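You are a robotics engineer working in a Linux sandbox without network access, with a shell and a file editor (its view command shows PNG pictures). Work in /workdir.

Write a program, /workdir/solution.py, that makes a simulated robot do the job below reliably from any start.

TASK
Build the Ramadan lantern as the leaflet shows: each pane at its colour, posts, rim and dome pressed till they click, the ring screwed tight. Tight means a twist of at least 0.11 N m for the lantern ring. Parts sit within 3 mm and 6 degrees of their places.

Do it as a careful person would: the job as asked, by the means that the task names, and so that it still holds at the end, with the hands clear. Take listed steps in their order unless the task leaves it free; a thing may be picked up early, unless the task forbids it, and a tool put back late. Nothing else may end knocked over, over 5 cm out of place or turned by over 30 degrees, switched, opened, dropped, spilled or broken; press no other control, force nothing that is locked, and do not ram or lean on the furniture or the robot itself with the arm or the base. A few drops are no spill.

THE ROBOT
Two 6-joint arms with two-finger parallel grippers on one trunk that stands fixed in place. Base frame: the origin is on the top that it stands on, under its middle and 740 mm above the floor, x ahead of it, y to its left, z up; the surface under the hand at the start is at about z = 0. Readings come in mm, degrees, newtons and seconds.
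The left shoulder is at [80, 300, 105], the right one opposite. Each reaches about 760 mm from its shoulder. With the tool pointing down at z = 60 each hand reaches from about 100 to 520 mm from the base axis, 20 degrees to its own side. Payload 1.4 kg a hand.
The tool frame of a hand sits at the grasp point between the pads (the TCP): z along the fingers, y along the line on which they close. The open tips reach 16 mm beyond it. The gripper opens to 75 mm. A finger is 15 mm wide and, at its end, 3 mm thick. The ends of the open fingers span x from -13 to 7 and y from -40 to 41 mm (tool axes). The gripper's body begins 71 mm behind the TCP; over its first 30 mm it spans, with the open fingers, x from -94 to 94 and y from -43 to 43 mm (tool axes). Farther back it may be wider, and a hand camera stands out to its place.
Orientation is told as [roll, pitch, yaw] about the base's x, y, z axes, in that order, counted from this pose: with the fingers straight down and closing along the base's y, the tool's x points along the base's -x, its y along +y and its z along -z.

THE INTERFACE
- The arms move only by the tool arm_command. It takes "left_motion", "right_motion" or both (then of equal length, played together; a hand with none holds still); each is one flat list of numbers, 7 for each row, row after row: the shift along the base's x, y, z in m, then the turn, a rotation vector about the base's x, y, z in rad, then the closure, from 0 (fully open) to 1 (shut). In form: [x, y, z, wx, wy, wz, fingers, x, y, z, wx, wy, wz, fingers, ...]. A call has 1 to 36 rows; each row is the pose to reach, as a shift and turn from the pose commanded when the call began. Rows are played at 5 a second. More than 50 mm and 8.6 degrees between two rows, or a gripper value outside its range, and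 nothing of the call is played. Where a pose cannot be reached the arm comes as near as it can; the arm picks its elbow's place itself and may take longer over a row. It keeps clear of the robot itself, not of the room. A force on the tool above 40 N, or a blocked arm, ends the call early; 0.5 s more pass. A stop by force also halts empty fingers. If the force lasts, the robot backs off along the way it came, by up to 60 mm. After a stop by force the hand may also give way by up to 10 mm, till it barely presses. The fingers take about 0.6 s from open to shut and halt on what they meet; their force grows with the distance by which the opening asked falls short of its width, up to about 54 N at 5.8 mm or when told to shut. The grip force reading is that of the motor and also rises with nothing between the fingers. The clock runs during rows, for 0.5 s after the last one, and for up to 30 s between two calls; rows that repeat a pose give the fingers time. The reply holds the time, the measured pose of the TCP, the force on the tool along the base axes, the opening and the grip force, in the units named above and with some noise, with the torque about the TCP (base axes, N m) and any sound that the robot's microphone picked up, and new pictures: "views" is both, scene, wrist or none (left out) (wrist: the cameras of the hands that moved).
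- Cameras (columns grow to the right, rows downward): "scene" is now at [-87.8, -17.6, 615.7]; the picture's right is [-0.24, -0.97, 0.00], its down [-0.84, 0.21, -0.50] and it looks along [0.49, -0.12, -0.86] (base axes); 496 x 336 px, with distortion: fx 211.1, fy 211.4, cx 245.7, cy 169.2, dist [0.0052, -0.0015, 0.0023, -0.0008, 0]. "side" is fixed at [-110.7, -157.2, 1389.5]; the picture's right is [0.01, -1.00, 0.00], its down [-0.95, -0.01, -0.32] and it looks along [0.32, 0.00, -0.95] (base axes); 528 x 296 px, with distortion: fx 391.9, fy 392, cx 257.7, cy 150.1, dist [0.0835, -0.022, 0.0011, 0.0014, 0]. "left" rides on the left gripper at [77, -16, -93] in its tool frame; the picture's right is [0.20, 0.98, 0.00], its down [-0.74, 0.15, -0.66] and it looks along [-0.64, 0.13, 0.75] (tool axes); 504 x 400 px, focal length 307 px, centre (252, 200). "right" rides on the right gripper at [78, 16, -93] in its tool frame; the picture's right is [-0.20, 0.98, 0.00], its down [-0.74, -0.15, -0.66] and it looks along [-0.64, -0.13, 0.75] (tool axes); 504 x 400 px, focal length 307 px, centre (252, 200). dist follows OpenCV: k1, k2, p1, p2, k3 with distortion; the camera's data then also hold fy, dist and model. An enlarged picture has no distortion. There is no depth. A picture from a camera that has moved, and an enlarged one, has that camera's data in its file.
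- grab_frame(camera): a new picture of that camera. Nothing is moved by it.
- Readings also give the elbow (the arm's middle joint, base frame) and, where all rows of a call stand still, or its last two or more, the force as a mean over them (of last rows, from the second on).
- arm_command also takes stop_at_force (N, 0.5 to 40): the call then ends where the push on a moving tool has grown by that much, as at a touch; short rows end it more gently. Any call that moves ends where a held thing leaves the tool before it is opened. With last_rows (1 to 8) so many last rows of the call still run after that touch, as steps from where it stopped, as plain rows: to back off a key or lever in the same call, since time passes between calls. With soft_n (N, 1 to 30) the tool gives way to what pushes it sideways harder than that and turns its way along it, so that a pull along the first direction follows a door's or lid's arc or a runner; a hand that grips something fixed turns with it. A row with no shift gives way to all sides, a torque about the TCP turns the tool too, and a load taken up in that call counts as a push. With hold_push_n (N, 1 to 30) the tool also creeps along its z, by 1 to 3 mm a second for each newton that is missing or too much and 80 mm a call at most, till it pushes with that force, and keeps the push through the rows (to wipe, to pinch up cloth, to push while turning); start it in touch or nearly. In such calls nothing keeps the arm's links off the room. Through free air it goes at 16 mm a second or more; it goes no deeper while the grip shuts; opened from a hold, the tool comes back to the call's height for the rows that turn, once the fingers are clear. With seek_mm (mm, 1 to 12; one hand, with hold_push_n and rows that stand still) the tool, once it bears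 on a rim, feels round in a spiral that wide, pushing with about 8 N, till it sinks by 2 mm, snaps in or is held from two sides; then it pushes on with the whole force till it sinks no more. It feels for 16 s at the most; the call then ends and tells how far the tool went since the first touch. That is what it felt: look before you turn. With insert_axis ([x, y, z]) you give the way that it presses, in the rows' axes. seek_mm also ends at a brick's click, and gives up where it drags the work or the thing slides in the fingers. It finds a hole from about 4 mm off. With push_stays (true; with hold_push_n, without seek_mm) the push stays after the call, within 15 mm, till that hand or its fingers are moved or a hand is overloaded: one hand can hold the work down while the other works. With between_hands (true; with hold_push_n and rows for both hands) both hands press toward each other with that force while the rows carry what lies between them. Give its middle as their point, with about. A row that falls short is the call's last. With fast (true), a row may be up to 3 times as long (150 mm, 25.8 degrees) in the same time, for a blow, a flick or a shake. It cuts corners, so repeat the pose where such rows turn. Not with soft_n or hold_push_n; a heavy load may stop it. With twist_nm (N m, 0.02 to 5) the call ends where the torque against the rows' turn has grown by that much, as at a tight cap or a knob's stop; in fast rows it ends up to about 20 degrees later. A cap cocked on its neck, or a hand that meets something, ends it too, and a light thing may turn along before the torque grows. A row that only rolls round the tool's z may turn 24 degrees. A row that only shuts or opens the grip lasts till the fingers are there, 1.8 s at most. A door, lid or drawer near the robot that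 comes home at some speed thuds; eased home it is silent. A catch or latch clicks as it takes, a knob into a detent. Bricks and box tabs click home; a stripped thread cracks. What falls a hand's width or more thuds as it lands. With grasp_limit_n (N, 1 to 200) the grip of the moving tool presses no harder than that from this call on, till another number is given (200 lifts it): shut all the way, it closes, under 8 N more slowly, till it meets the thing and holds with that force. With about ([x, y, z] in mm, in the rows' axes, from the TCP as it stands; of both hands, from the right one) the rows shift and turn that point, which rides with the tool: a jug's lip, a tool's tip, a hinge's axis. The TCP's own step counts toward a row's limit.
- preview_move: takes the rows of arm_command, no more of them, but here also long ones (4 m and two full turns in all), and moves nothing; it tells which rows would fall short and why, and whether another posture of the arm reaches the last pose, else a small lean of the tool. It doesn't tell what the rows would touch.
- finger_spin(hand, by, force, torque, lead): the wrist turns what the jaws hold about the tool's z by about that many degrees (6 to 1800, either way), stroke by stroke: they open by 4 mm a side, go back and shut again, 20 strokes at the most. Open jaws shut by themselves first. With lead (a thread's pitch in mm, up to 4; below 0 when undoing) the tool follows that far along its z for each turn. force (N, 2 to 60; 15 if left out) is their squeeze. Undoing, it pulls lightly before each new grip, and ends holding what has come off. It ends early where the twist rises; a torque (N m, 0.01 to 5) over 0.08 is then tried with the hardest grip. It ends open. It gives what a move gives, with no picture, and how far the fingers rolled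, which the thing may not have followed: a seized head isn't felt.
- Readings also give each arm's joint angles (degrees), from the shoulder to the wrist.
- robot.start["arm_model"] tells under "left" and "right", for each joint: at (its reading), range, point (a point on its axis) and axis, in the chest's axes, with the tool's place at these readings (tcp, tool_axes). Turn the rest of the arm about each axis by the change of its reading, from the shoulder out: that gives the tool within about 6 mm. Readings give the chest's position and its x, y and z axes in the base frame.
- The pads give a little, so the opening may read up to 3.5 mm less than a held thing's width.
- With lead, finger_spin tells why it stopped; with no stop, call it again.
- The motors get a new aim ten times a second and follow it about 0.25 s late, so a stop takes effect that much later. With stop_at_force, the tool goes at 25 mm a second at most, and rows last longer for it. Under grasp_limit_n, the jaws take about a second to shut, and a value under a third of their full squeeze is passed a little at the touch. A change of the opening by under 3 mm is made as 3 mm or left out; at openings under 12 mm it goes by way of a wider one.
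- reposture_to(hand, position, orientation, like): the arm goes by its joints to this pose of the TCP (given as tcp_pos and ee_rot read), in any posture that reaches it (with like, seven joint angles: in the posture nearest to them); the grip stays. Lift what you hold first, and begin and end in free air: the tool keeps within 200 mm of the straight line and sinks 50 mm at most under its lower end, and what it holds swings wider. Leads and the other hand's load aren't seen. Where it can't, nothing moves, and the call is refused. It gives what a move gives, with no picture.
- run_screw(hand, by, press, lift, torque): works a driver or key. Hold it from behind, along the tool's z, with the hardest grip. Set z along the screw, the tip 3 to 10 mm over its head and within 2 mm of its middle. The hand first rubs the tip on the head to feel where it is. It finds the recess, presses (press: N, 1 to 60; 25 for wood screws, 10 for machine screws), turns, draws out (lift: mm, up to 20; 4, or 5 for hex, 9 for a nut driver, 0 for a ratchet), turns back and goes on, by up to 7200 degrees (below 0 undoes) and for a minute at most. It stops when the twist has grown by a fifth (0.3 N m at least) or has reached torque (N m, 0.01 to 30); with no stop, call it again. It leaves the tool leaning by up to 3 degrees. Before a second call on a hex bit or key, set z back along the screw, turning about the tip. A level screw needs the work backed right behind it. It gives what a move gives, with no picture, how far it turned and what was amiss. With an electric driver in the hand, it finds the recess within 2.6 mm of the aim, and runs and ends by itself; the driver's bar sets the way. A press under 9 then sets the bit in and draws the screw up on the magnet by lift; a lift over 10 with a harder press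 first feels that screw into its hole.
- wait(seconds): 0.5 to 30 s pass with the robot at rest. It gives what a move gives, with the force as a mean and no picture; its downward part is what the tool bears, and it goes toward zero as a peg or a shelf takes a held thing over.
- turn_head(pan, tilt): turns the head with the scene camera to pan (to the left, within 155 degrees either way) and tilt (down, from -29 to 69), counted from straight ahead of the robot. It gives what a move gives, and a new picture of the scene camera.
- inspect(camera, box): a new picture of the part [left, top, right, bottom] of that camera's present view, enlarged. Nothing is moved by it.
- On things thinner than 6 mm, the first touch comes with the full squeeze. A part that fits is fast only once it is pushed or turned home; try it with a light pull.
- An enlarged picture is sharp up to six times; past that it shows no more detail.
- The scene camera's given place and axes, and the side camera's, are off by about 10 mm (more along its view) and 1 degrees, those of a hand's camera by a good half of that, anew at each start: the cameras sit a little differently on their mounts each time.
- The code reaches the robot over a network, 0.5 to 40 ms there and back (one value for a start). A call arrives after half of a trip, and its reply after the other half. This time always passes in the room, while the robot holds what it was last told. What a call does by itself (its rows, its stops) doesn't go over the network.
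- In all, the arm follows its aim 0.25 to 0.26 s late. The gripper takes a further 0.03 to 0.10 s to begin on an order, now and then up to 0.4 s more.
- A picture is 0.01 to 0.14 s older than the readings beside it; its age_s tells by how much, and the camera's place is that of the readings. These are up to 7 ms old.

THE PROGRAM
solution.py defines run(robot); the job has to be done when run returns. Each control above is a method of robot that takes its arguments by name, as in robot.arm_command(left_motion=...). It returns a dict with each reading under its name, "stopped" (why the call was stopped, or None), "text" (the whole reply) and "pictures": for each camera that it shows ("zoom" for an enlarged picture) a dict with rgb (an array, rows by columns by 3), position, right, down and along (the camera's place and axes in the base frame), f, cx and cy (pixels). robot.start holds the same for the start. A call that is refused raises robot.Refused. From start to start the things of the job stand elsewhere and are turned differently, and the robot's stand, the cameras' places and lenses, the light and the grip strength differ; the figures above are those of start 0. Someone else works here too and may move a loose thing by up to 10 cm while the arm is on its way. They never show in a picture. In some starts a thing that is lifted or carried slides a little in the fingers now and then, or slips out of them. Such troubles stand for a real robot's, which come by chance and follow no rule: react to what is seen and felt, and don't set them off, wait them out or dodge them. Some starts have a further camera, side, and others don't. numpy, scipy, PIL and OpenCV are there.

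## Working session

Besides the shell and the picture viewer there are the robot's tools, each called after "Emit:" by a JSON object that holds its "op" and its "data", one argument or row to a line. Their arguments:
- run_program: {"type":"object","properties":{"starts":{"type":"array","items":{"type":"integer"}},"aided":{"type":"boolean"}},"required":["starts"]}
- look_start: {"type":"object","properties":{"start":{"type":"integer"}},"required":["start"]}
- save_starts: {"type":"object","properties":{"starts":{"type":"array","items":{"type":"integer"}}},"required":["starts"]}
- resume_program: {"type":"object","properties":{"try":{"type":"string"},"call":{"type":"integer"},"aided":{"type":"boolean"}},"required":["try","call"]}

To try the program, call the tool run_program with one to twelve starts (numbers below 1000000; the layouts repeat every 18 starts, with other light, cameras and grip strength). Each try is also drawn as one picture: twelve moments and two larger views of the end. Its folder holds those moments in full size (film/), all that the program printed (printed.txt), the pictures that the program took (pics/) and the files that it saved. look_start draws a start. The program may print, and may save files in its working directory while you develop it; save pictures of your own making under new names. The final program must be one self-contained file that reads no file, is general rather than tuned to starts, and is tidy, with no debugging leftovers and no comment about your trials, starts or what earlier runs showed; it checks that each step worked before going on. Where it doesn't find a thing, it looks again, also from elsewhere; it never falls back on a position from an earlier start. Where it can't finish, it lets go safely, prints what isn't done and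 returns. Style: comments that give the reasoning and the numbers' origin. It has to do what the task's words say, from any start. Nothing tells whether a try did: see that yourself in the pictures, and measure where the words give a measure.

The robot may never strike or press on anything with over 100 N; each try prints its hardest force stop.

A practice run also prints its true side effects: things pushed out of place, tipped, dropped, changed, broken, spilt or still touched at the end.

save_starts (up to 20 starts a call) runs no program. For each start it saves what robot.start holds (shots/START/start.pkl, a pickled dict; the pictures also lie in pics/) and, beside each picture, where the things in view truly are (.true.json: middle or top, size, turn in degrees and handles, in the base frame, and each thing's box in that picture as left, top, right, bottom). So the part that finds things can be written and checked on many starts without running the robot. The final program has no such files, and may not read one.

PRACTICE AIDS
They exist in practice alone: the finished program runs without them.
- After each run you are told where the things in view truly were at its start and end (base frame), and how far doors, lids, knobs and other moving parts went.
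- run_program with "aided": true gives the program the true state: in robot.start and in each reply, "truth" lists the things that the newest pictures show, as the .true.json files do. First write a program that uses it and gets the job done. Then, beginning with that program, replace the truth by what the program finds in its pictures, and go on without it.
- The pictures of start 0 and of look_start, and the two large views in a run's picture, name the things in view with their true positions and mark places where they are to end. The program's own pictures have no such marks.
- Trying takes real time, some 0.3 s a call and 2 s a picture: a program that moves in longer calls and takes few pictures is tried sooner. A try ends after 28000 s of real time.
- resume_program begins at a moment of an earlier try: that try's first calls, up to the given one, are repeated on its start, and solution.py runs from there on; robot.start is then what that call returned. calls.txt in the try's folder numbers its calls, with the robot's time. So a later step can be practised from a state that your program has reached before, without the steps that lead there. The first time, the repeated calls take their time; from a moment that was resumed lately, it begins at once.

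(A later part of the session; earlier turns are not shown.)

```bash
cd /workdir && cat dev/geo.py dev/see.py
```

```text
import contextlib
import functools
import itertools
import math

import cv2
import numpy as np
from scipy.optimize import linear_sum_assignment
from scipy.sparse.csgraph import dijkstra
from scipy.spatial import ConvexHull
from scipy.spatial.distance import cdist
from scipy.spatial.transform import Rotation as Rot

# ---------------------------------------------------------------- poses (mm, degrees, 4 x 4 matrices)

X, Y, Z = np.eye(3)


def shifted(x=0.0, y=0.0, z=0.0):
    T = np.zeros(np.broadcast(x, y, z).shape + (4, 4)) + np.eye(4)
    T[..., 0, 3], T[..., 1, 3], T[..., 2, 3] = x, y, z
    return T


def about(i, j, degrees):
    a = np.radians(degrees)
    T = np.zeros(np.shape(a) + (4, 4)) + np.eye(4)
    T[..., i, i] = T[..., j, j] = np.cos(a)
    T[..., j, i] = np.sin(a)
    T[..., i, j] = -T[..., j, i]
    return T


def rx(a):
    return about(1, 2, a)


def ry(a):
    return about(2, 0, a)


def rz(a):
    return about(0, 1, a)


def pose(R=None, p=(0, 0, 0)):
    T = shifted(*p)
    if R is not None:
        T[:3, :3] = R[:3, :3]
    return T


def inv(T):
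    return pose(T[:3, :3].T, -T[:3, :3].T @ T[:3, 3])


def apply(T, P):
    return np.asarray(P, float) @ T[:3, :3].T + T[:3, 3]


def turn(w):
    return Rot.from_rotvec(w).as_matrix()


def turn_between(A, B):
    """Rotation vector (rad, base axes) that takes the axes of A to those of B."""
    return Rot.from_matrix(B[:3, :3] @ A[:3, :3].T).as_rotvec()


def small(x):
    """The pose of a shift (mm) and a rotation vector (degrees)."""
    return pose(turn(np.radians(x[3:6])), x[:3])


def sixes(T):
    return np.r_[T[:3, 3], Rot.from_matrix(T[:3, :3]).as_rotvec(degrees=True)]


def norm(v):
    return float(np.linalg.norm(v))


def unit(v):
    return np.asarray(v, float) / max(norm(v), 1e-12)


def wrap(a, period=360.0):
    return (a + period / 2) % period - period / 2


def heading(v):
    return math.degrees(math.atan2(v[1], v[0]))


def level(T):
    """The same place and heading, flat on the table."""
    return shifted(*T[:2, 3]) @ rz(heading(T[:, 0]))


def angle(a, b):
    return math.degrees(math.acos(np.clip(unit(a) @ unit(b), -1, 1)))


def ramp(x, lo, hi):
    return np.clip((x - lo) / (hi - lo), 0, 1)


# ---------------------------------------------------------------- the arms' kinematics
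# Lengths and ranges are those of robot.start["arm_model"]. The angles are counted so that both arms
# share one chain: turn, shoulder, elbow, wrist pitch, wrist lean (0 in mid range) and roll.

SIDE = {'left': 1.0, 'right': -1.0}
LIMITS = np.array([[-148, 148], [-88, 118], [20, 175], [-88, 88], [-88, 88], [-118, 118.0]])
DOWN = ry(180.0)
WRIST = np.array([-44.0, 0.0, -166.3])
UPPER, FORE, FORE_RISE, DROP = 264.0, 245.0, 60.0, 74.0


def links(hand, q):
    """The frames of the six links; the last one is the tool's. q may be a stack of postures."""
    q = np.asarray(q, float)
    a = shifted(60, 300 * SIDE[hand], 105) @ rz(q[..., 0])
    b = a @ shifted(20) @ ry(q[..., 1])
    c = b @ shifted(z=UPPER) @ ry(q[..., 2])
    d = c @ shifted(-FORE_RISE, 0, FORE) @ ry(q[..., 3])
    e = d @ shifted(z=DROP) @ DOWN @ rx(q[..., 4])
    return a, b, c, d, e, e @ rz(q[..., 5]) @ DOWN @ shifted(*-WRIST)


def fk(hand, q):
    return links(hand, q)[5]


def ik(hand, T):
    """Joint angles for a tool pose or a stack of them; out of reach the elbow comes out beyond its range."""
    w = T[..., :3, 3] + T[..., :3, :3] @ WRIST - [60, 300 * SIDE[hand], 105]
    q1 = np.degrees(np.arctan2(w[..., 1], w[..., 0]))
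    M = rz(-q1) @ T @ DOWN
    pitch = np.arctan2(M[..., 0, 2], M[..., 2, 2])
    r = np.hypot(w[..., 0], w[..., 1]) - 20 + DROP * np.sin(pitch)
    h = w[..., 2] + DROP * np.cos(pitch)
    fore = math.hypot(FORE, FORE_RISE)
    bend = np.arccos(np.clip((r * r + h * h - UPPER ** 2 - fore ** 2) / (2 * UPPER * fore), -1, 1))
    q2 = np.arctan2(r, h) - np.arctan2(fore * np.sin(bend), UPPER + fore * np.cos(bend))
    q3 = bend + math.atan2(FORE_RISE, FORE)
    rest = [q2, q3, math.pi + pitch - q2 - q3, np.arcsin(np.clip(-M[..., 1, 2], -1, 1)),
            np.arctan2(M[..., 1, 0], M[..., 1, 1])]
    return np.stack([q1] + [np.degrees(a) for a in rest], -1)


def margin(q):
    return np.minimum(q - LIMITS[:, 0], LIMITS[:, 1] - q).min(-1)


def jacobian(hand, q):
    """Shift of the TCP (mm) and turn of the tool (rad) for one radian of each joint."""
    frames = links(hand, q)
    tcp = frames[5][:3, 3]
    axes = [frames[0][:3, 2]] + [f[:3, 1] for f in frames[1:4]] + [frames[4][:3, 0], frames[4][:3, 2]]
    points = [f[:3, 3] for f in frames[:5]] + [frames[4][:3, 3]]
    return np.array([np.r_[np.cross(a, tcp - p), a] for a, p in zip(axes, points)]).T


# ---------------------------------------------------------------- shapes

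def circle(r, z, n=36, phase=0.0):
    a = np.radians(np.arange(n) * 360.0 / n + phase)
    return np.stack([r * np.cos(a), r * np.sin(a), np.full(n, float(z))], 1)


def lathe(profile, n=36):
    return np.vstack([circle(r, z, n) for r, z in profile])


def block(x, y, z):
    return np.array([[a, b, c] for a in x for b in y for c in z], float)


class Piece:
    """A convex lump of one colour or, given a normal, a flat patch on a lump's surface.

    A rough piece covers what lies behind it, but its outline is not good enough to measure by."""

    def __init__(self, colour, points, normal=None, rough=False):
        self.colour, self.points, self.normal, self.rough = colour, np.asarray(points, float), normal, rough

    def placed(self, T):
        normal = None if self.normal is None else T[:3, :3] @ self.normal
        return Piece(self.colour, apply(T, self.points), normal, self.rough)

    def faces(self):
        return np.unique(ConvexHull(self.points).equations.round(5), axis=0)

    def hides(self, eye, points, grow):
        """Whether the lump, grown by so many mm, lies between the eye and each of the points."""
        height = self.faces[:, :3] @ eye + self.faces[:, 3] - grow
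        rate = (points - eye) @ self.faces[:, :3].T
        t = -height / np.where(rate == 0, 1e-9, rate)
        enter = np.where(rate < 0, t, 0).max(1)
        return enter < np.minimum(np.where(rate >= 0, t, 1).min(1), 1)

    def gap(self, points):
        """How far the points (3 x n) are from the lump at least."""
        return np.maximum((self.faces[:, :3] @ points + self.faces[:, 3:]).max(0), box_gap(points, self.points))


def box_gap(points, cloud):
    beyond = np.maximum(cloud.min(0)[:, None] - points, points - cloud.max(0)[:, None])
    return np.sqrt(np.sum(np.maximum(beyond, 0) ** 2, 0)) + np.minimum(beyond.max(0), 0)


def hidden(eye, points, blockers, grow=1.0):
    """Which of the points this eye cannot see for the blockers, a list of (pieces, pose)."""
    out = np.zeros(len(points), bool)
    for pieces, T in blockers:
        back = inv(T)
        origin, local = apply(back, eye), apply(back, points)
        for q in pieces:
            if q.normal is None:
                out |= q.hides(origin, local, grow)
    return out


# ---------------------------------------------------------------- pictures

def pale(u, v):
    return ramp(-np.abs(u - 0.08), -0.26, -0.17) * ramp(-np.abs(v - 0.1), -0.36, -0.25)


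# How much a pixel looks like each material, from u = ln(R/G), v = ln(G/B) and l = ln(brightness), all
# counted from the table's own grey. Brass has u 0.3 and v 0.9, wood 0.3 and 0.45; wax and the walls
# are only 0.2 warmer (u + v) than the table, and the leaflet's paper 0.12.
MATERIALS = {
    'gold': lambda u, v, l: ramp(v + 0.4 * u, 0.38, 0.78) * ramp(u, -0.35, -0.1) * ramp(v - u, -0.5, -0.1),
    'brass': lambda u, v, l: ramp(v - 0.5 * u, 0.3, 0.55) * ramp(u, -0.35, -0.1),
    'wood': lambda u, v, l: ramp(u + v, 0.25, 0.6) * ramp(u, 0.05, 0.15) * ramp(-np.abs(v - u - 0.15), -0.6, -0.3),
    'red': lambda u, v, l: ramp(u - 0.6 * v, 0.04, 0.55),
    'green': lambda u, v, l: ramp(-u, -0.04, 0.35) * ramp(v, 0.0, 0.2),
    'blue': lambda u, v, l: ramp(-v - 0.4 * u, -0.03, 0.5),
    'teal': lambda u, v, l: ramp(-u, 0.0, 0.3) * ramp(v, -0.5, -0.3) * ramp(-v, -0.5, -0.3),
    'wax': lambda u, v, l: ramp(u + v, -0.03, 0.2) * pale(u, v) * ramp(l, -1.1, -0.7),
    'white': lambda u, v, l: ramp(l, -0.3, 0.7) * pale(u, v),
    'paper': lambda u, v, l: ramp(u + v, 0.03, 0.1) * ramp(-u - v, -0.21, -0.14),
    'wall': lambda u, v, l: ramp(u + v, 0.13, 0.19) * ramp(-u - v, -0.5, -0.4),
    'table': lambda u, v, l: ramp(-np.abs(u + v - 0.02), -0.15, -0.09) * pale(u, v),
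    'glass': lambda u, v, l: np.max([MATERIALS[colour](u, v, l) for colour in ('red', 'green', 'blue')], 0),
    'gap': lambda u, v, l: 1 - MATERIALS['gold'](u, v, l),
    'bore': lambda u, v, l: ramp(-l, 0.3, 2.5),
    'dark': lambda u, v, l: ramp(-l, -0.1, 1.1) * ramp(-np.abs(u) - np.abs(v), -0.8, -0.5),
}
TABLE_SPOTS = block(np.arange(80, 420, 10), np.arange(-400, 400, 10), (0,))


class View:
    """One picture with its camera; T is that camera's pose, and the arms in it are its blockers."""

    def __init__(self, pic, T, blockers=(), grey=(0.04, 0.05, 4.9)):
        self.place(T)
        self.blockers = list(blockers)
        self.f, self.c = float(pic['f']), np.array([pic['cx'], pic['cy']], float)
        self.rgb = cv2.GaussianBlur(np.asarray(pic['rgb'], np.float32), (0, 0), 0.8)
        self.h, self.w = self.rgb.shape[:2]
        logs = np.log(self.rgb + 3.0)
        uvl = np.dstack([logs[..., 0] - logs[..., 1], logs[..., 1] - logs[..., 2], logs.mean(2)])
        spots = self.project(TABLE_SPOTS)
        spots = spots[self.inside(spots)]
        seen = sample(uvl, spots) if len(spots) else np.zeros((0, 3))
        seen = seen[(np.abs(seen[:, :2] - 0.05).max(1) < 0.17) & (seen[:, 2] > 4.35)]
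        self.grey = np.median(seen, 0) if len(seen) > 40 else np.array(grey)
        self.uvl = (uvl - self.grey).astype(np.float16)
        self.maps = {}

    def place(self, T):
        self.T, self.o, self.R = T, T[:3, 3], T[:3, :3]

    def map(self, colour):
        if colour not in self.maps:
            self.maps[colour] = MATERIALS[colour.split()[0]](*np.moveaxis(self.uvl.astype(np.float32), 2, 0)).astype(np.float32)
        return self.maps[colour]

    def project(self, P):
        d = (np.asarray(P, float) - self.o) @ self.R
        return self.c + self.f * d[..., :2] / np.maximum(d[..., 2:], 1.0)

    def depth(self, P):
        return (np.asarray(P, float) - self.o) @ self.R[:, 2]

    def inside(self, uv, border=2):
        return (uv[..., 0] > border) & (uv[..., 0] < self.w - 1 - border) & \
               (uv[..., 1] > border) & (uv[..., 1] < self.h - 1 - border)

    def mask(self, clouds, grow=0):
        """Where the convex hulls of these point clouds lie in the picture."""
        m = np.zeros((self.h, self.w), np.uint8)
        for P in clouds:
            P = P[self.depth(P) > 5]
            if len(P) > 2:
                hull = cv2.convexHull(np.clip(self.project(P), -2e4, 2e4).astype(np.float32))
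                cv2.fillConvexPoly(m, np.round(hull * 8).astype(np.int32), 1, shift=3)
        if grow >= 1:
            k = 2 * int(grow) + 1
            m = cv2.dilate(m, cv2.getStructuringElement(cv2.MORPH_ELLIPSE, (k, k)))
        return m


def sample(image, uv):
    flat = np.asarray(uv, np.float32).reshape(-1, 2)
    grid = np.resize(flat, (len(flat) // 512 + 1, 512, 2))     # remap takes no side over 32767
    out = cv2.remap(image, grid[..., 0], grid[..., 1], cv2.INTER_LINEAR, borderMode=cv2.BORDER_REPLICATE)
    return out.reshape((-1,) + image.shape[2:])[:len(flat)].reshape(np.shape(uv)[:-1] + image.shape[2:])


def outline(view, model, T, blockers=(), spacing=5.0):
    """Points (in the part's frame) on the borders of the model's colours as this view sees them.

    Returns the points, their outward normals in the picture and their colours."""
    eye = apply(inv(T), view.o)
    pieces = [q for q in model if q.normal is None or q.normal @ unit(eye - q.points.mean(0)) > 0.1]
    world = [apply(T, q.points) for q in pieces]
    # Where the model borders on its own colour, there is no edge to be seen.
    around = list(zip(pieces, world)) + [(q, apply(B, q.points)) for lumps, B in blockers for q in lumps]
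    own = {c: view.mask([P for q, P in around if q.colour == c]) for c in {q.colour for q in pieces}}
    patches = view.mask([P for q, P in zip(pieces, world) if q.normal is not None], 3)
    points, normals, colours = [np.zeros((0, 3))], [np.zeros((0, 2))], []
    for q, P in zip(pieces, world):
        depth = view.depth(P)
        if q.rough or depth.min() < 8:
            continue
        uv = view.project(P)
        ring = cv2.convexHull(uv.astype(np.float32), returnPoints=False).ravel()
        nxt = np.roll(ring, -1)
        side = uv[nxt] - uv[ring]
        length = np.maximum(np.linalg.norm(side, axis=1), 1e-9)
        ends = np.cumsum(length)
        step = np.clip(ends[-1] / 24, 2.0, max(spacing, ends[-1] / 2000))
        s = np.arange(step / 2, ends[-1], step)
        k = np.searchsorted(ends, s)
        a = 1 - (ends[k] - s) / length[k]
        i, j = ring[k], nxt[k]
        b = (a * depth[i] / (a * depth[i] + (1 - a) * depth[j]))[:, None]
        at = uv[i] + a[:, None] * side[k]
        n = np.stack([side[k, 1], -side[k, 0]], 1) / length[k, None]
        n *= np.sign(np.sum(n * (at - uv.mean(0)), 1))[:, None]
        keep = view.inside(at, 5)
        at, n, spots = at[keep], n[keep], ((1 - b) * q.points[i] + b * q.points[j])[keep]
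        px, out = np.round(at).astype(int), np.round(at + 2.5 * n).astype(int)
        keep = own[q.colour][out[:, 1], out[:, 0]] == 0
        if q.normal is None:
            keep &= patches[px[:, 1], px[:, 0]] == 0
        points.append(spots[keep])
        normals.append(n[keep])
        colours += [q.colour] * int(keep.sum())
    points = np.vstack(points)
    keep = ~hidden(view.o, apply(T, points[:, :3]), view.blockers + list(blockers))
    keep &= ~hidden(eye, points[:, :3], [(model, np.eye(4))], -0.6)
    return points[keep], np.vstack(normals)[keep], np.array(colours, object)[keep]


def find_edges(view, uv, n, colours, reach):
    """Along each normal, how far off the material really ends (px), and how clearly (0 to 1)."""
    reach = int(math.ceil(reach))
    s = np.arange(-reach - 3, reach + 4)
    along = np.stack([-n[:, 1], n[:, 0]], 1)
    grid = uv[:, None, None] + s[None, :, None, None] * n[:, None, None] \
        + np.array([-1.5, 0, 1.5])[None, None, :, None] * along[:, None, None]
    m = np.zeros(grid.shape[:2], np.float32)
    for c in set(colours):
        m[colours == c] = sample(view.map(c), grid[colours == c]).mean(2)

    def sides(a):
        return (a[:, :-6] + a[:, 1:-5] + a[:, 2:-4]) / 3, (a[:, 4:-2] + a[:, 5:-1] + a[:, 6:]) / 3

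    # A flat face is evenly lit, so its outer edge, or that of a bore in it, is where the shade departs from its own.
    logs = np.log(sample(view.rgb, grid).mean(2) + 3.0)
    face, bore = np.array([c.endswith('face') for c in colours], bool), colours == 'bore'

    def departure(rows, end):
        return ramp(np.linalg.norm(logs[rows] - logs[rows, end].mean(1, keepdims=True), axis=2), 0.08, 0.3)

    m[face] = ramp(m[face, :3].mean(1, keepdims=True), 0, 0.5) * (1 - departure(face, slice(3)))
    m[bore] = departure(bore, slice(-3, None))
    # Before a ground of its own colour, a part shows only by a change of shade; that counts for less.
    inner, outer = sides(m)
    shade = np.linalg.norm(np.subtract(*sides(logs)), axis=2)
    step = np.maximum(inner - outer, 0.3 * np.minimum(inner, outer) * ramp(shade, 0.05, 0.45))
    step[~view.inside(grid[:, 3:-3, 1], 3)] = 0
    best = np.argmax(step * (1 - 0.4 * (s[3:-3] / reach) ** 2), 1)
    clear = step[np.arange(len(uv)), best]
    off = s[3:-3][best].astype(float)
    # The fine place comes from the plain colours, where blur is symmetric.
    t = np.arange(-4, 4.5, 0.5)
    for _ in range(2):
        rgb = sample(view.rgb, uv[:, None] + (off[:, None] + t)[..., None] * n[:, None])
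        a, b = rgb[:, :3].mean(1), rgb[:, -3:].mean(1)
        share = np.einsum('ijk,ik->ij', rgb[:, 3:-3] - b[:, None], a - b) / (np.sum((a - b) ** 2, 1)[:, None] + 1e-3)
        off += np.clip(0.5 * (np.clip(share, 0, 1) - 0.5).sum(1), -1.0, 1.0)
    return off, clear


def best_shift(view, uv, n, colours, radius, blur):
    """The shift of the whole outline (px) at which most of it lies on its material's border."""
    step = max(1.0, blur / 1.5, radius / 30)
    g = np.arange(-radius, radius + step, step)
    shifts = np.stack(np.meshgrid(g, g), -1).reshape(-1, 2)
    score = np.zeros(len(shifts))
    every = max(1, len(uv) // 150)
    uv, n, colours = uv[::every], n[::every], colours[::every]
    for c in set(colours):
        m = cv2.GaussianBlur(view.map(c), (0, 0), blur / 1.5)
        at, d = uv[colours == c][:, None] + shifts, blur * n[colours == c][:, None]
        score += np.clip(sample(m, at - d) - sample(m, at + d), 0, 1).sum(0)
    score *= 1 - 0.25 * np.sum(shifts ** 2, 1) / radius ** 2
    return shifts[np.argmax(score)]


class Body:
    """A model whose pose T is to be fitted to pictures.

    shift (mm) and tilt (degrees) tell how far the guess may be off, along and about the axes of frame. After the
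    fit, shown tells how many of its outline points were in sight, count and share how many of them lie on true
    edges, and cov how sure the pose is."""

    def __init__(self, model, guess, shift, tilt, frame=None, blockers=()):
        self.model, self.guess, self.blockers = model, guess, blockers
        self.frame = guess if frame is None else frame
        self.sigma = np.concatenate([np.broadcast_to(shift, 3), np.radians(np.broadcast_to(tilt, 3))])
        self.middle = np.vstack([q.points for q in model]).mean(0)
        self.x, self.shown, self.count, self.share, self.cov = np.zeros(6), 0, 0, 0.0, None

    @property
    def motion(self):
        return self.frame @ pose(turn(self.x[3:]), self.x[:3]) @ inv(self.frame)

    @property
    def T(self):
        return small(sixes(self.motion @ self.guess))       # this keeps rounding from skewing the axes

    def rates(self, points, directions):
        """How far each of the six freedoms carries these points along these directions."""
        d = directions @ self.frame[:3, :3]
        return np.c_[d, np.cross(apply(inv(self.frame), points) - self.x[:3], d)]

    def good(self, share=0.5, count=25):
        return self.share >= share and self.count >= count


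def adjust(bodies, edges, width):
    """Least squares for the bodies' poses, in which edges much more than width mm off lose their say."""
    sigma = np.concatenate([b.sigma for b in bodies])
    for _ in range(4):
        H, g = np.diag(sigma ** -2.0), -np.concatenate([b.x for b in bodies]) / sigma ** 2
        for view, body, carrier, spots, n, target, weight in edges:
            eye = view.T if carrier is None else carrier.motion @ view.T
            P = apply(body.T, spots)
            d = apply(inv(eye), P)
            r = np.sum((target - view.c - view.f * d[:, :2] / d[:, 2:]) * n, 1)
            k = view.f / d[:, 2]
            dP = k[:, None] * np.c_[n, -np.sum(n * d[:, :2], 1) / d[:, 2]] @ eye[:3, :3].T
            J = np.hstack([b.rates(P, dP) * ((b is body) - (b is carrier)) for b in bodies])
            # Neighbouring points share their errors, so each counts as if it were good to 1.5 px only,
            # or to 0.4 mm where that is more: the models are no better.
            w = weight / (1 + (r / np.maximum(0.6, width * k)) ** 2) ** 2 / np.maximum(1.5, 0.4 * k) ** 2
            H, g = H + J.T @ (J * w[:, None]), g + J.T @ (w * r)
        cov = np.linalg.inv(H)
        for i, (b, dx) in enumerate(zip(bodies, (cov @ g).reshape(-1, 6))):
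            b.x = np.r_[b.x[:3] + dx[:3], Rot.from_matrix(turn(dx[3:]) @ turn(b.x[3:])).as_rotvec()]
            b.cov = cov[6 * i:6 * i + 6, 6 * i:6 * i + 6]


def fit_together(sights, search=0.0, reach=3.0):
    """Move bodies until their outlines lie on the edges in the views.

    Each sight is a view, a body seen in it, and None or another body that carries the view's camera along.
    search (mm) is how far to look for a body as a whole, reach (mm) how far for each edge."""
    bodies = list(dict.fromkeys(body for _, body, _ in sights))
    for part in (None,) * (search > 0) + (1.0, 1.0, 0.6, 0.35, 0.2, 0.0):
        edges, hits = [], {body: [] for body in bodies}
        for view, body, carrier in sights:
            T = body.T if carrier is None else inv(carrier.motion) @ body.T
            spots, n, colours = outline(view, body.model, T, body.blockers)
            if len(spots) < 6:
                continue
            uv = view.project(apply(T, spots))
            k = view.f / max(view.depth(apply(T, body.middle)), 60.0)
            if part is None:
                move = best_shift(view, uv, n, colours, search * k, max(1.5, 0.6 * reach * k))
                edges.append((view, body, carrier, spots, n, uv + move, 0.2))
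            else:
                off, clear = find_edges(view, uv, n, colours, max(3.0, reach * part * k))
                edges.append((view, body, carrier, spots, n, uv + off[:, None] * n, ramp(clear, 0.1, 0.35)))
                hits[body] += list((clear > 0.17) & (np.abs(off) < max(1.2, 0.4 * k)))
        adjust(bodies, edges, 1e3 if part is None else max(0.7 * reach * part, 0.25))
    for body in bodies:
        body.shown, body.count = len(hits[body]), int(np.sum(hits[body]))
        body.share = body.count / max(body.shown, 1)


def fit(views, model, guess, shift=10.0, tilt=3.0, search=0.0, frame=None, blockers=(), reach=3.0):
    body = Body(model, guess, shift, tilt, frame, blockers)
    fit_together([(view, body, None) for view in views], search, reach)
    return body
```

```bash
cd /workdir && cat dev/body.py dev/parts.py dev/room.py
```

```text
# ---------------------------------------------------------------- the robot's own shape
# Measured in its pictures, in tool axes. A finger is a right-angled plate: its straight edge faces the
# camera at x = 7, its end is 12 mm wide at z = 16, and its far edge slopes away at about 45 degrees.

TIP = 16.0
FULL_OPENING = 75.0
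CAMERA = {'left': np.array([77.0, -16.0, -93.0]), 'right': np.array([78.0, 16.0, -93.0])}


@functools.lru_cache(200)
def hand_model(opening):
    end = [(7, 0, TIP), (7, 2.8, TIP), (-4.6, 0, TIP), (-4.6, 2, TIP)]
    pad = [(7, 0, -7.7), (7, 6.85, -7.7), (-20.6, 0, -3), (-20.6, 2, -3)]
    neck = [(7, 2.4, -30), (7, 14, -30), (-46, 2.4, -30), (-46, 3, -30)]
    root = [(7, 3, -52), (7, 34, -52), (-92, 3, -42), (-92, 20, -52)]
    model = [Piece('dark', [(x, side * (y + opening / 2 + 0.1), z) for x, y, z in points], rough=rough)
             for side in (1, -1) for points, rough in ((end + pad, False), (pad + neck, False), (neck + root, True))]
    return model + [Piece('dark', block((-95, 12), (-43, 43), (-85, -48)), rough=True)]


# The rest of the arm as boxes for the pictures, and as balls (x, y, z, radius) for keeping clear.
LINK_BOXES = [[Piece(None, block(*size), rough=True) for size in sizes] for sizes in (
    [((-40, 42), (-46, 46), (-105, 28))],
    [((-30, 30), (-42, 42), (-20, UPPER + 40))],
    [((-105, 40), (-58, 58), (-45, 90)), ((-100, -20), (-42, 42), (0, FORE + 40))],
    [((-82, 35), (-38, 38), (-30, 112))],
    [],
    [((-76, -12), (-32, 32), (-190, -85))])]
LINK_BALLS = [np.array(balls, float) for balls in (
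    [(0, 0, -60, 58), (10, 0, 0, 60)],
    [(0, 0, z, 42) for z in (55, 110, 165, 215)],
    [(0, 0, 0, 58), (-55, 0, 35, 56)] + [(-60, 0, z, 42) for z in (95, 145, 195, 245)],
    [(-45, 0, 30, 36), (-47, 0, 76, 38), (0, 0, 45, 34)])]
TRUNK_BALLS, ARM_BALLS = sum(map(len, LINK_BALLS[:2])), sum(map(len, LINK_BALLS))


@functools.lru_cache(200)
def hand_balls(hand, opening):
    balls = []
    for z, thick, far in ((14.5, 3, -6), (10, 3.8, -10), (4.5, 4.8, -15), (-2, 6, -21), (-10, 8, -28),
                          (-20, 11, -37), (-31, 15, -52), (-44, 24, -92)):
        r = thick / 2
        balls += [(x, side * (opening / 2 + r), z, r) for x in np.linspace(7 - r, far + r, 5) for side in (1, -1)]
    balls += [(x, y, -68, 17) for x in (-78, -54, -30, -5) for y in (-26, 0, 26)]
    balls += [(x, y, -55, 5) for x in (-90, -66, -42, -18, 7) for y in (-38, 38)]
    balls += [(x, y, -55, 5) for x in (-90, 7) for y in (-19, 0, 19)]
    balls += [(x, side * (opening / 2 + 16), -62, 12) for x in (-80, -42, -5) for side in (1, -1)]
    balls += [(-44, 0, z, 32) for z in (-105, -135, -165)]
    y = CAMERA[hand][1]
    return np.array(balls + [(5, y / 4, -112, 13), (30, y / 2, -110, 13), (55, y, -107, 13), (85, y, -102, 24)])


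def arm_blockers(hand, q, opening):
    frames = links(hand, q)
    return list(zip(LINK_BOXES, frames)) + [(hand_model(round(opening)), frames[5])]


def arm_balls(hand, q, opening, load=None):
    """Centres (postures x balls x 3) and radii of the arm, the hand and, last, what it holds."""
    frames = links(hand, np.atleast_2d(q))
    tool = hand_balls(hand, round(opening))
    sets = LINK_BALLS + [tool if load is None else np.vstack([tool, load])]
    centres = [b[:, :3] @ np.swapaxes(T[:, :3, :3], 1, 2) + T[:, None, :3, 3]
               for b, T in zip(sets, frames[:4] + frames[5:])]
    return np.concatenate(centres, 1), np.concatenate([b[:, 3] for b in sets])


# ---------------------------------------------------------------- the lantern's parts
# All sizes (mm) were measured in enlarged pictures of the parts. Each part's origin is the middle of its
# underside, and the corners of the six-sided ones lie on its x axis.

COLOURS = ('red', 'green', 'blue')
BASE_TOP, BASE_SIDE, WELL_FLOOR, WELL_SIDE = 30.4, 61.2, 16.3, 11.6     # the well is the candle's socket
SLOT_OUT, PIN_OUT, PIN_TOP = 48.9, 56.4, 38.0
PANE_HEIGHT, POST_HEIGHT, POST_PIN = 102.0, 90.0, 8.0
RIM_PLATE, COLLAR_TOP, COLLAR_OUT = 6.0, 16.0, 36.0
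KNOB_TOP, STUD_TOP, CROWN_HEIGHT = 76.5, 98.0, 12.0
RING_LOOP = 32.4
RACK_PLACES = np.arange(100, -101, -40)
RACK_FLOOR = 5.0
RING_ENTRY = 9.5        # how far above its seat the ring meets the stud's tip


def base_model(marks=()):
    model = [Piece('gold', lathe([(77, 0), (77, 5.8), (72.7, 16.4)], 6)),
             Piece('gold', lathe([(70.7, 16.4), (70.7, BASE_TOP)], 6))]
    for k, colour in enumerate(marks):
        model += [Piece(colour, block((52.85, 61.5), (-18, 18), (30.7,)), Z).placed(rz(60 * k + 30)),
                  Piece(colour, block((61.5,), (-18, 18), (18.6, 30.7)), X).placed(rz(60 * k + 30))]
    return model


def pane_model(colour):
    return [Piece(colour, block((-21, 21), (-2, 2), (0, PANE_HEIGHT)))]


def six_walls(outer, inner, bottom, top):
    return [Piece('gold', np.vstack([circle(r, z, 6, 60 * k)[:2] for r in (outer, inner) for z in (bottom, top)]))
            for k in range(6)]


def dome_model():
    profile = np.array([(49.2, 12), (52.4, 18), (48.2, 32.6), (33.5, 48.4), (13.5, 61)])
    model = [Piece('gold', lathe([(49.2, 0), profile[0]], 6)), Piece('gold', lathe(profile, 6)),
             Piece('gold', lathe([(11.9, 61), (11.9, KNOB_TOP)])),
             Piece('gold', lathe([(2.8, KNOB_TOP), (2.8, STUD_TOP - 1), (1.8, STUD_TOP)], 16))]
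    for band, size in ((1, 4.1), (2, 3.0)):     # a dark dot sits in the middle of each face of two bands
        low, high = (np.array([r * math.sqrt(0.75), 0, z]) for r, z in profile[band:band + 2])
        axes = np.array([Y, unit(high - low), np.cross(Y, unit(high - low))])
        dot = Piece('gap', circle(size, 0.3, 12) @ axes + (low + high) / 2, axes[2])
        model += [dot.placed(rz(30 + 60 * k)) for k in range(6)]
    return model


def ring_model():
    tube = apply(shifted(15.8) @ rx(90), circle(2.9, 0, 12))
    arc = Piece('gold', np.vstack([tube, apply(rz(15), tube)]))
    nut = [Piece('gold', lathe([(11.2, 0), (11.2, 11.4), (4, 17.4)], 24)),
           Piece('gold face', circle(11.1, 0), -Z), Piece('bore', circle(3.4, 0, 16), -Z)]
    return nut + [arc.placed(shifted(z=RING_LOOP) @ rx(90) @ rz(15 * k)) for k in range(24)]


POST = [Piece('brass', lathe([(5.5, 0), (5.5, POST_HEIGHT)], 24)),
        Piece('brass', lathe([(2.3, POST_HEIGHT), (2.3, 95.5), (0.8, POST_HEIGHT + POST_PIN)], 12))]
CANDLE = [Piece('wax', lathe([(11, 0), (11, 53)])), Piece('white', circle(11, 53), Z)]
RIM = six_walls(69.25, 40.25, 0, RIM_PLATE) + six_walls(42.8, 40.25, RIM_PLATE, COLLAR_TOP)
CROWN = [Piece('teal', lathe([(12.7, 0), (17, 4.5), (17, CROWN_HEIGHT)]), rough=True),
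         Piece('teal face', circle(17, CROWN_HEIGHT), Z), Piece('bore', circle(3.4, CROWN_HEIGHT, 16), Z)]
PANE_RACK = [Piece('wood', block((-32, 32), (-116.5, 116.5), (0, 22)))]
POST_RACK = [Piece('wood', block((-23.7, 23.7), (-118, 118), (0, 27.7)))]
LEAFLET = [Piece('paper', [(x + t, y, z) for y in (-212, 212) for x, z in ((0, 0), (80, 294)) for t in (0, 1)])]


# ---------------------------------------------------------------- things, and keeping clear of them

class Trouble(Exception):
    """A step has not worked."""


class Stopped(Trouble):
    """A move has ended early."""


class Thing:
    """Something in the room: its model, its pose T (None while unknown) and how unsure that is (mm)."""

    def __init__(self, name, model, T=None, slack=0.0, turns=1, rests=(np.eye(4),)):
        self.name, self.model, self.T, self.slack = name, model, T, slack
        self.alike = rz(np.arange(turns) * 360.0 / turns)       # the turns that leave its shape the same
        self.home, self.clicked = None, False      # where it was first seen, and whether it has clicked in
        self.holder = self.seat = None      # the rack or the base that it stands in, and its pose there
        self.points = np.vstack([q.points for q in self.lumps])
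        self.middle = (self.points.min(0) + self.points.max(0)) / 2
        self.rests = [self.resting(T) for T in rests]       # the ways that it lies on the table, the usual one first

    @property
    def lumps(self):
        return [q for q in self.model if q.normal is None]

    @property
    def radius(self):
        return np.linalg.norm(apply(self.rests[0], self.points)[:, :2], axis=1).max()

    def resting(self, T):
        """Turned as in T, with its middle over the origin and its lowest point on the table."""
        points = apply(pose(T), self.points)
        return pose(T, -np.r_[(points.min(0) + points.max(0))[:2] / 2, points[:, 2].min()])

    def skin(self):
        """Points about 8 mm apart on its edges, which stand for it while it is carried."""
        ends = np.vstack([q.points[ConvexHull(q.points).simplices[:, :2]] for q in self.lumps])
        s = np.linspace(0, 1, 15)[:, None, None]
        points = (s * ends[:, 0] + (1 - s) * ends[:, 1]).reshape(-1, 3)
        return points[np.unique(np.round(points / 8), axis=0, return_index=True)[1]]

    def narrow(self, gaps, centres, radii):
        """Lower the gaps of these balls (centres 3 x n) where this thing is nearer than all before it."""
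        local = self.T[:3, :3].T @ (centres - self.T[:3, 3:])
        near = np.flatnonzero(box_gap(local, self.points) - radii - self.slack < gaps)
        if len(near):
            local = local[:, near]
            gaps[near] = np.minimum(gaps[near], np.min([q.gap(local) for q in self.lumps], 0) - radii[near] - self.slack)


def table_gaps(cell, spots, ignore=(), enough=110.0):
    """How far each of these spots of the table is from the nearest thing."""
    gaps = np.full(len(spots), enough)
    for thing in cell.obstacles():
        if thing not in ignore:
            thing.narrow(gaps, (spots + 4 * Z).T, np.zeros(len(spots)))
    return gaps


def arms_apart(arm, postures, enough=60.0):
    """For each posture, the least gap (mm) between the two arms."""
    centres, radii = arm_balls(arm.hand, postures, arm.width, arm.load())
    gaps = np.full(centres.shape[:2], enough)
    radii = np.broadcast_to(radii * 1.15 + arm.slack + 10, gaps.shape)
    others, sizes = arm.other.balls()
    cloud = np.r_[others - sizes[:, None], others + sizes[:, None]]
    near = box_gap(centres.reshape(-1, 3).T, cloud).reshape(gaps.shape) - radii < enough
    if near.any():
        gaps[near] = np.minimum((cdist(others, centres[near]) - sizes[:, None]).min(0) - radii[near], enough)
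    return gaps.min(1)


def clearance(arm, postures, opening=None, ignore=(), loaded=True, alone=False, enough=45.0):
    """For each posture, the least gap (mm) between this arm, with what it holds, and everything else."""
    centres, radii = arm_balls(arm.hand, postures, arm.width if opening is None else opening, arm.load() if loaded else None)
    count, hand = len(centres), slice(ARM_BALLS, None)
    gaps = np.full(centres.shape[:2], enough)
    # The robot itself refuses poses in which the hand folds to within about 20 mm of its own shoulder.
    for k in range(TRUNK_BALLS):
        apart = np.sqrt(np.sum((centres[:, hand] - centres[:, k, None]) ** 2, 2))
        gaps[:, hand] = np.minimum(gaps[:, hand], apart - radii[hand] - radii[k] - 15)
    radii = radii * 1.15 + arm.slack        # the bigger a piece of the arm, the less exactly it is known
    gaps[:, hand] = np.minimum(gaps[:, hand], centres[:, hand, 2] - radii[hand] - arm.cell.floor)
    gaps, centres, radii = gaps.ravel(), centres.reshape(-1, 3).T.copy(), np.tile(radii, count)
    for thing in arm.cell.obstacles():
        if thing not in ignore:
            thing.narrow(gaps, centres, radii)
    return np.minimum(gaps.reshape(count, -1).min(1), enough if alone else arms_apart(arm, postures))


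def stride(hand, postures):
    """Length of each step along these postures: that of the TCP, or of a point 300 mm from the turning axis."""
    T = fk(hand, postures)
    cos = (np.einsum('nij,nij->n', T[1:, :3, :3], T[:-1, :3, :3]) - 1) / 2
    return np.maximum(np.linalg.norm(np.diff(T[:, :3, 3], axis=0), axis=1), 300 * np.arccos(np.clip(cos, -1, 1)))


def leg(hand, a, b, step):
    """Postures from a to b, about step mm apart, and how far along each lies."""
    length = stride(hand, np.linspace(a, b, 7)).sum()
    n = int(length / step) + 2
    return np.linspace(a, b, n), np.linspace(0, length, n)


def route(arm, goal, wanted=22.0):
    """Postures through which the arm gets to the goal, keeping the wanted gap (mm) except near its two ends.

    If the straight way in joint angles is blocked, the shortest way over a cloud of free postures is taken."""
    ends = np.array([arm.joints, goal])
    room = np.minimum(clearance(arm, ends), wanted) - 1.5

    def free(a, b):
        postures, _ = leg(arm.hand, a, b, 10.0)
        away = np.abs(postures[:, None] - ends).max(2)
        return np.all(clearance(arm, postures) > np.minimum((room + 1.2 * away).min(1), wanted))

    if free(*ends):
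        return ends
    chance = np.random.default_rng(0)
    for count in (80, 240, 500):
        near = fk(arm.hand, ends[np.arange(count) % 2])
        near[:, :3, 3] += chance.normal((-15, 0, 50), (35, 35, 40), (count, 3)) * chance.uniform(0.3, 1.5, (count, 1))
        near = ik(arm.hand, near)
        between = ends[0] + chance.uniform(0, 1, (count, 1)) * (ends[1] - ends[0]) \
            + chance.normal((0, -12, -5, -8, 0, 0), (15, 15, 15, 20, 12, 15), (count, 6))
        nodes = np.vstack([near, between])
        nodes = nodes[arm.margin(nodes) > 3]
        nodes = np.vstack([ends, nodes[clearance(arm, nodes) > wanted + 3]])
        length = cdist(nodes * [3, 3, 3, 2, 2, 1], nodes * [3, 3, 3, 2, 2, 1]) + 25
        length[0, 1] = length[1, 0] = np.inf
        known = set()
        for _ in range(300):
            total, before = dijkstra(length, indices=0, return_predecessors=True)
            if np.isinf(total[1]):
                break
            way = [1]
            while way[0]:
                way.insert(0, before[way[0]])
            for i, j in zip(way, way[1:]):
                if (i, j) not in known and not free(nodes[i], nodes[j]):
                    length[i, j] = length[j, i] = np.inf
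                    break
                known.add((i, j))
            else:
                return nodes[way]
    if wanted > 8:
        return route(arm, goal, wanted / 2)
    raise Trouble('the %s arm finds no free way' % arm.hand)


def viewpoints(arm, target, distances, count=500, turns=70.0, tilts=(0, 55)):
    """Free postures in which this hand's camera has the target in the clear upper part of its picture."""
    chance = np.random.default_rng(1)
    toward = heading(target - arm.shoulder)
    T = rz(toward + chance.uniform(-turns, turns, count)) @ ry(-chance.uniform(*tilts, count)) \
        @ rx(chance.uniform(-0.3, 0.3, count) * turns) @ DOWN
    ahead = apply(arm.mount, chance.uniform(*distances, (count, 1)) * unit((0, -0.3, 1)))
    T[:, :3, 3] = target - np.einsum('nij,nj->ni', T[:, :3, :3], ahead)
    postures = ik(arm.hand, T)
    postures = postures[arm.margin(postures) > 5]
    return postures[clearance(arm, postures) > 12] if len(postures) else postures
```

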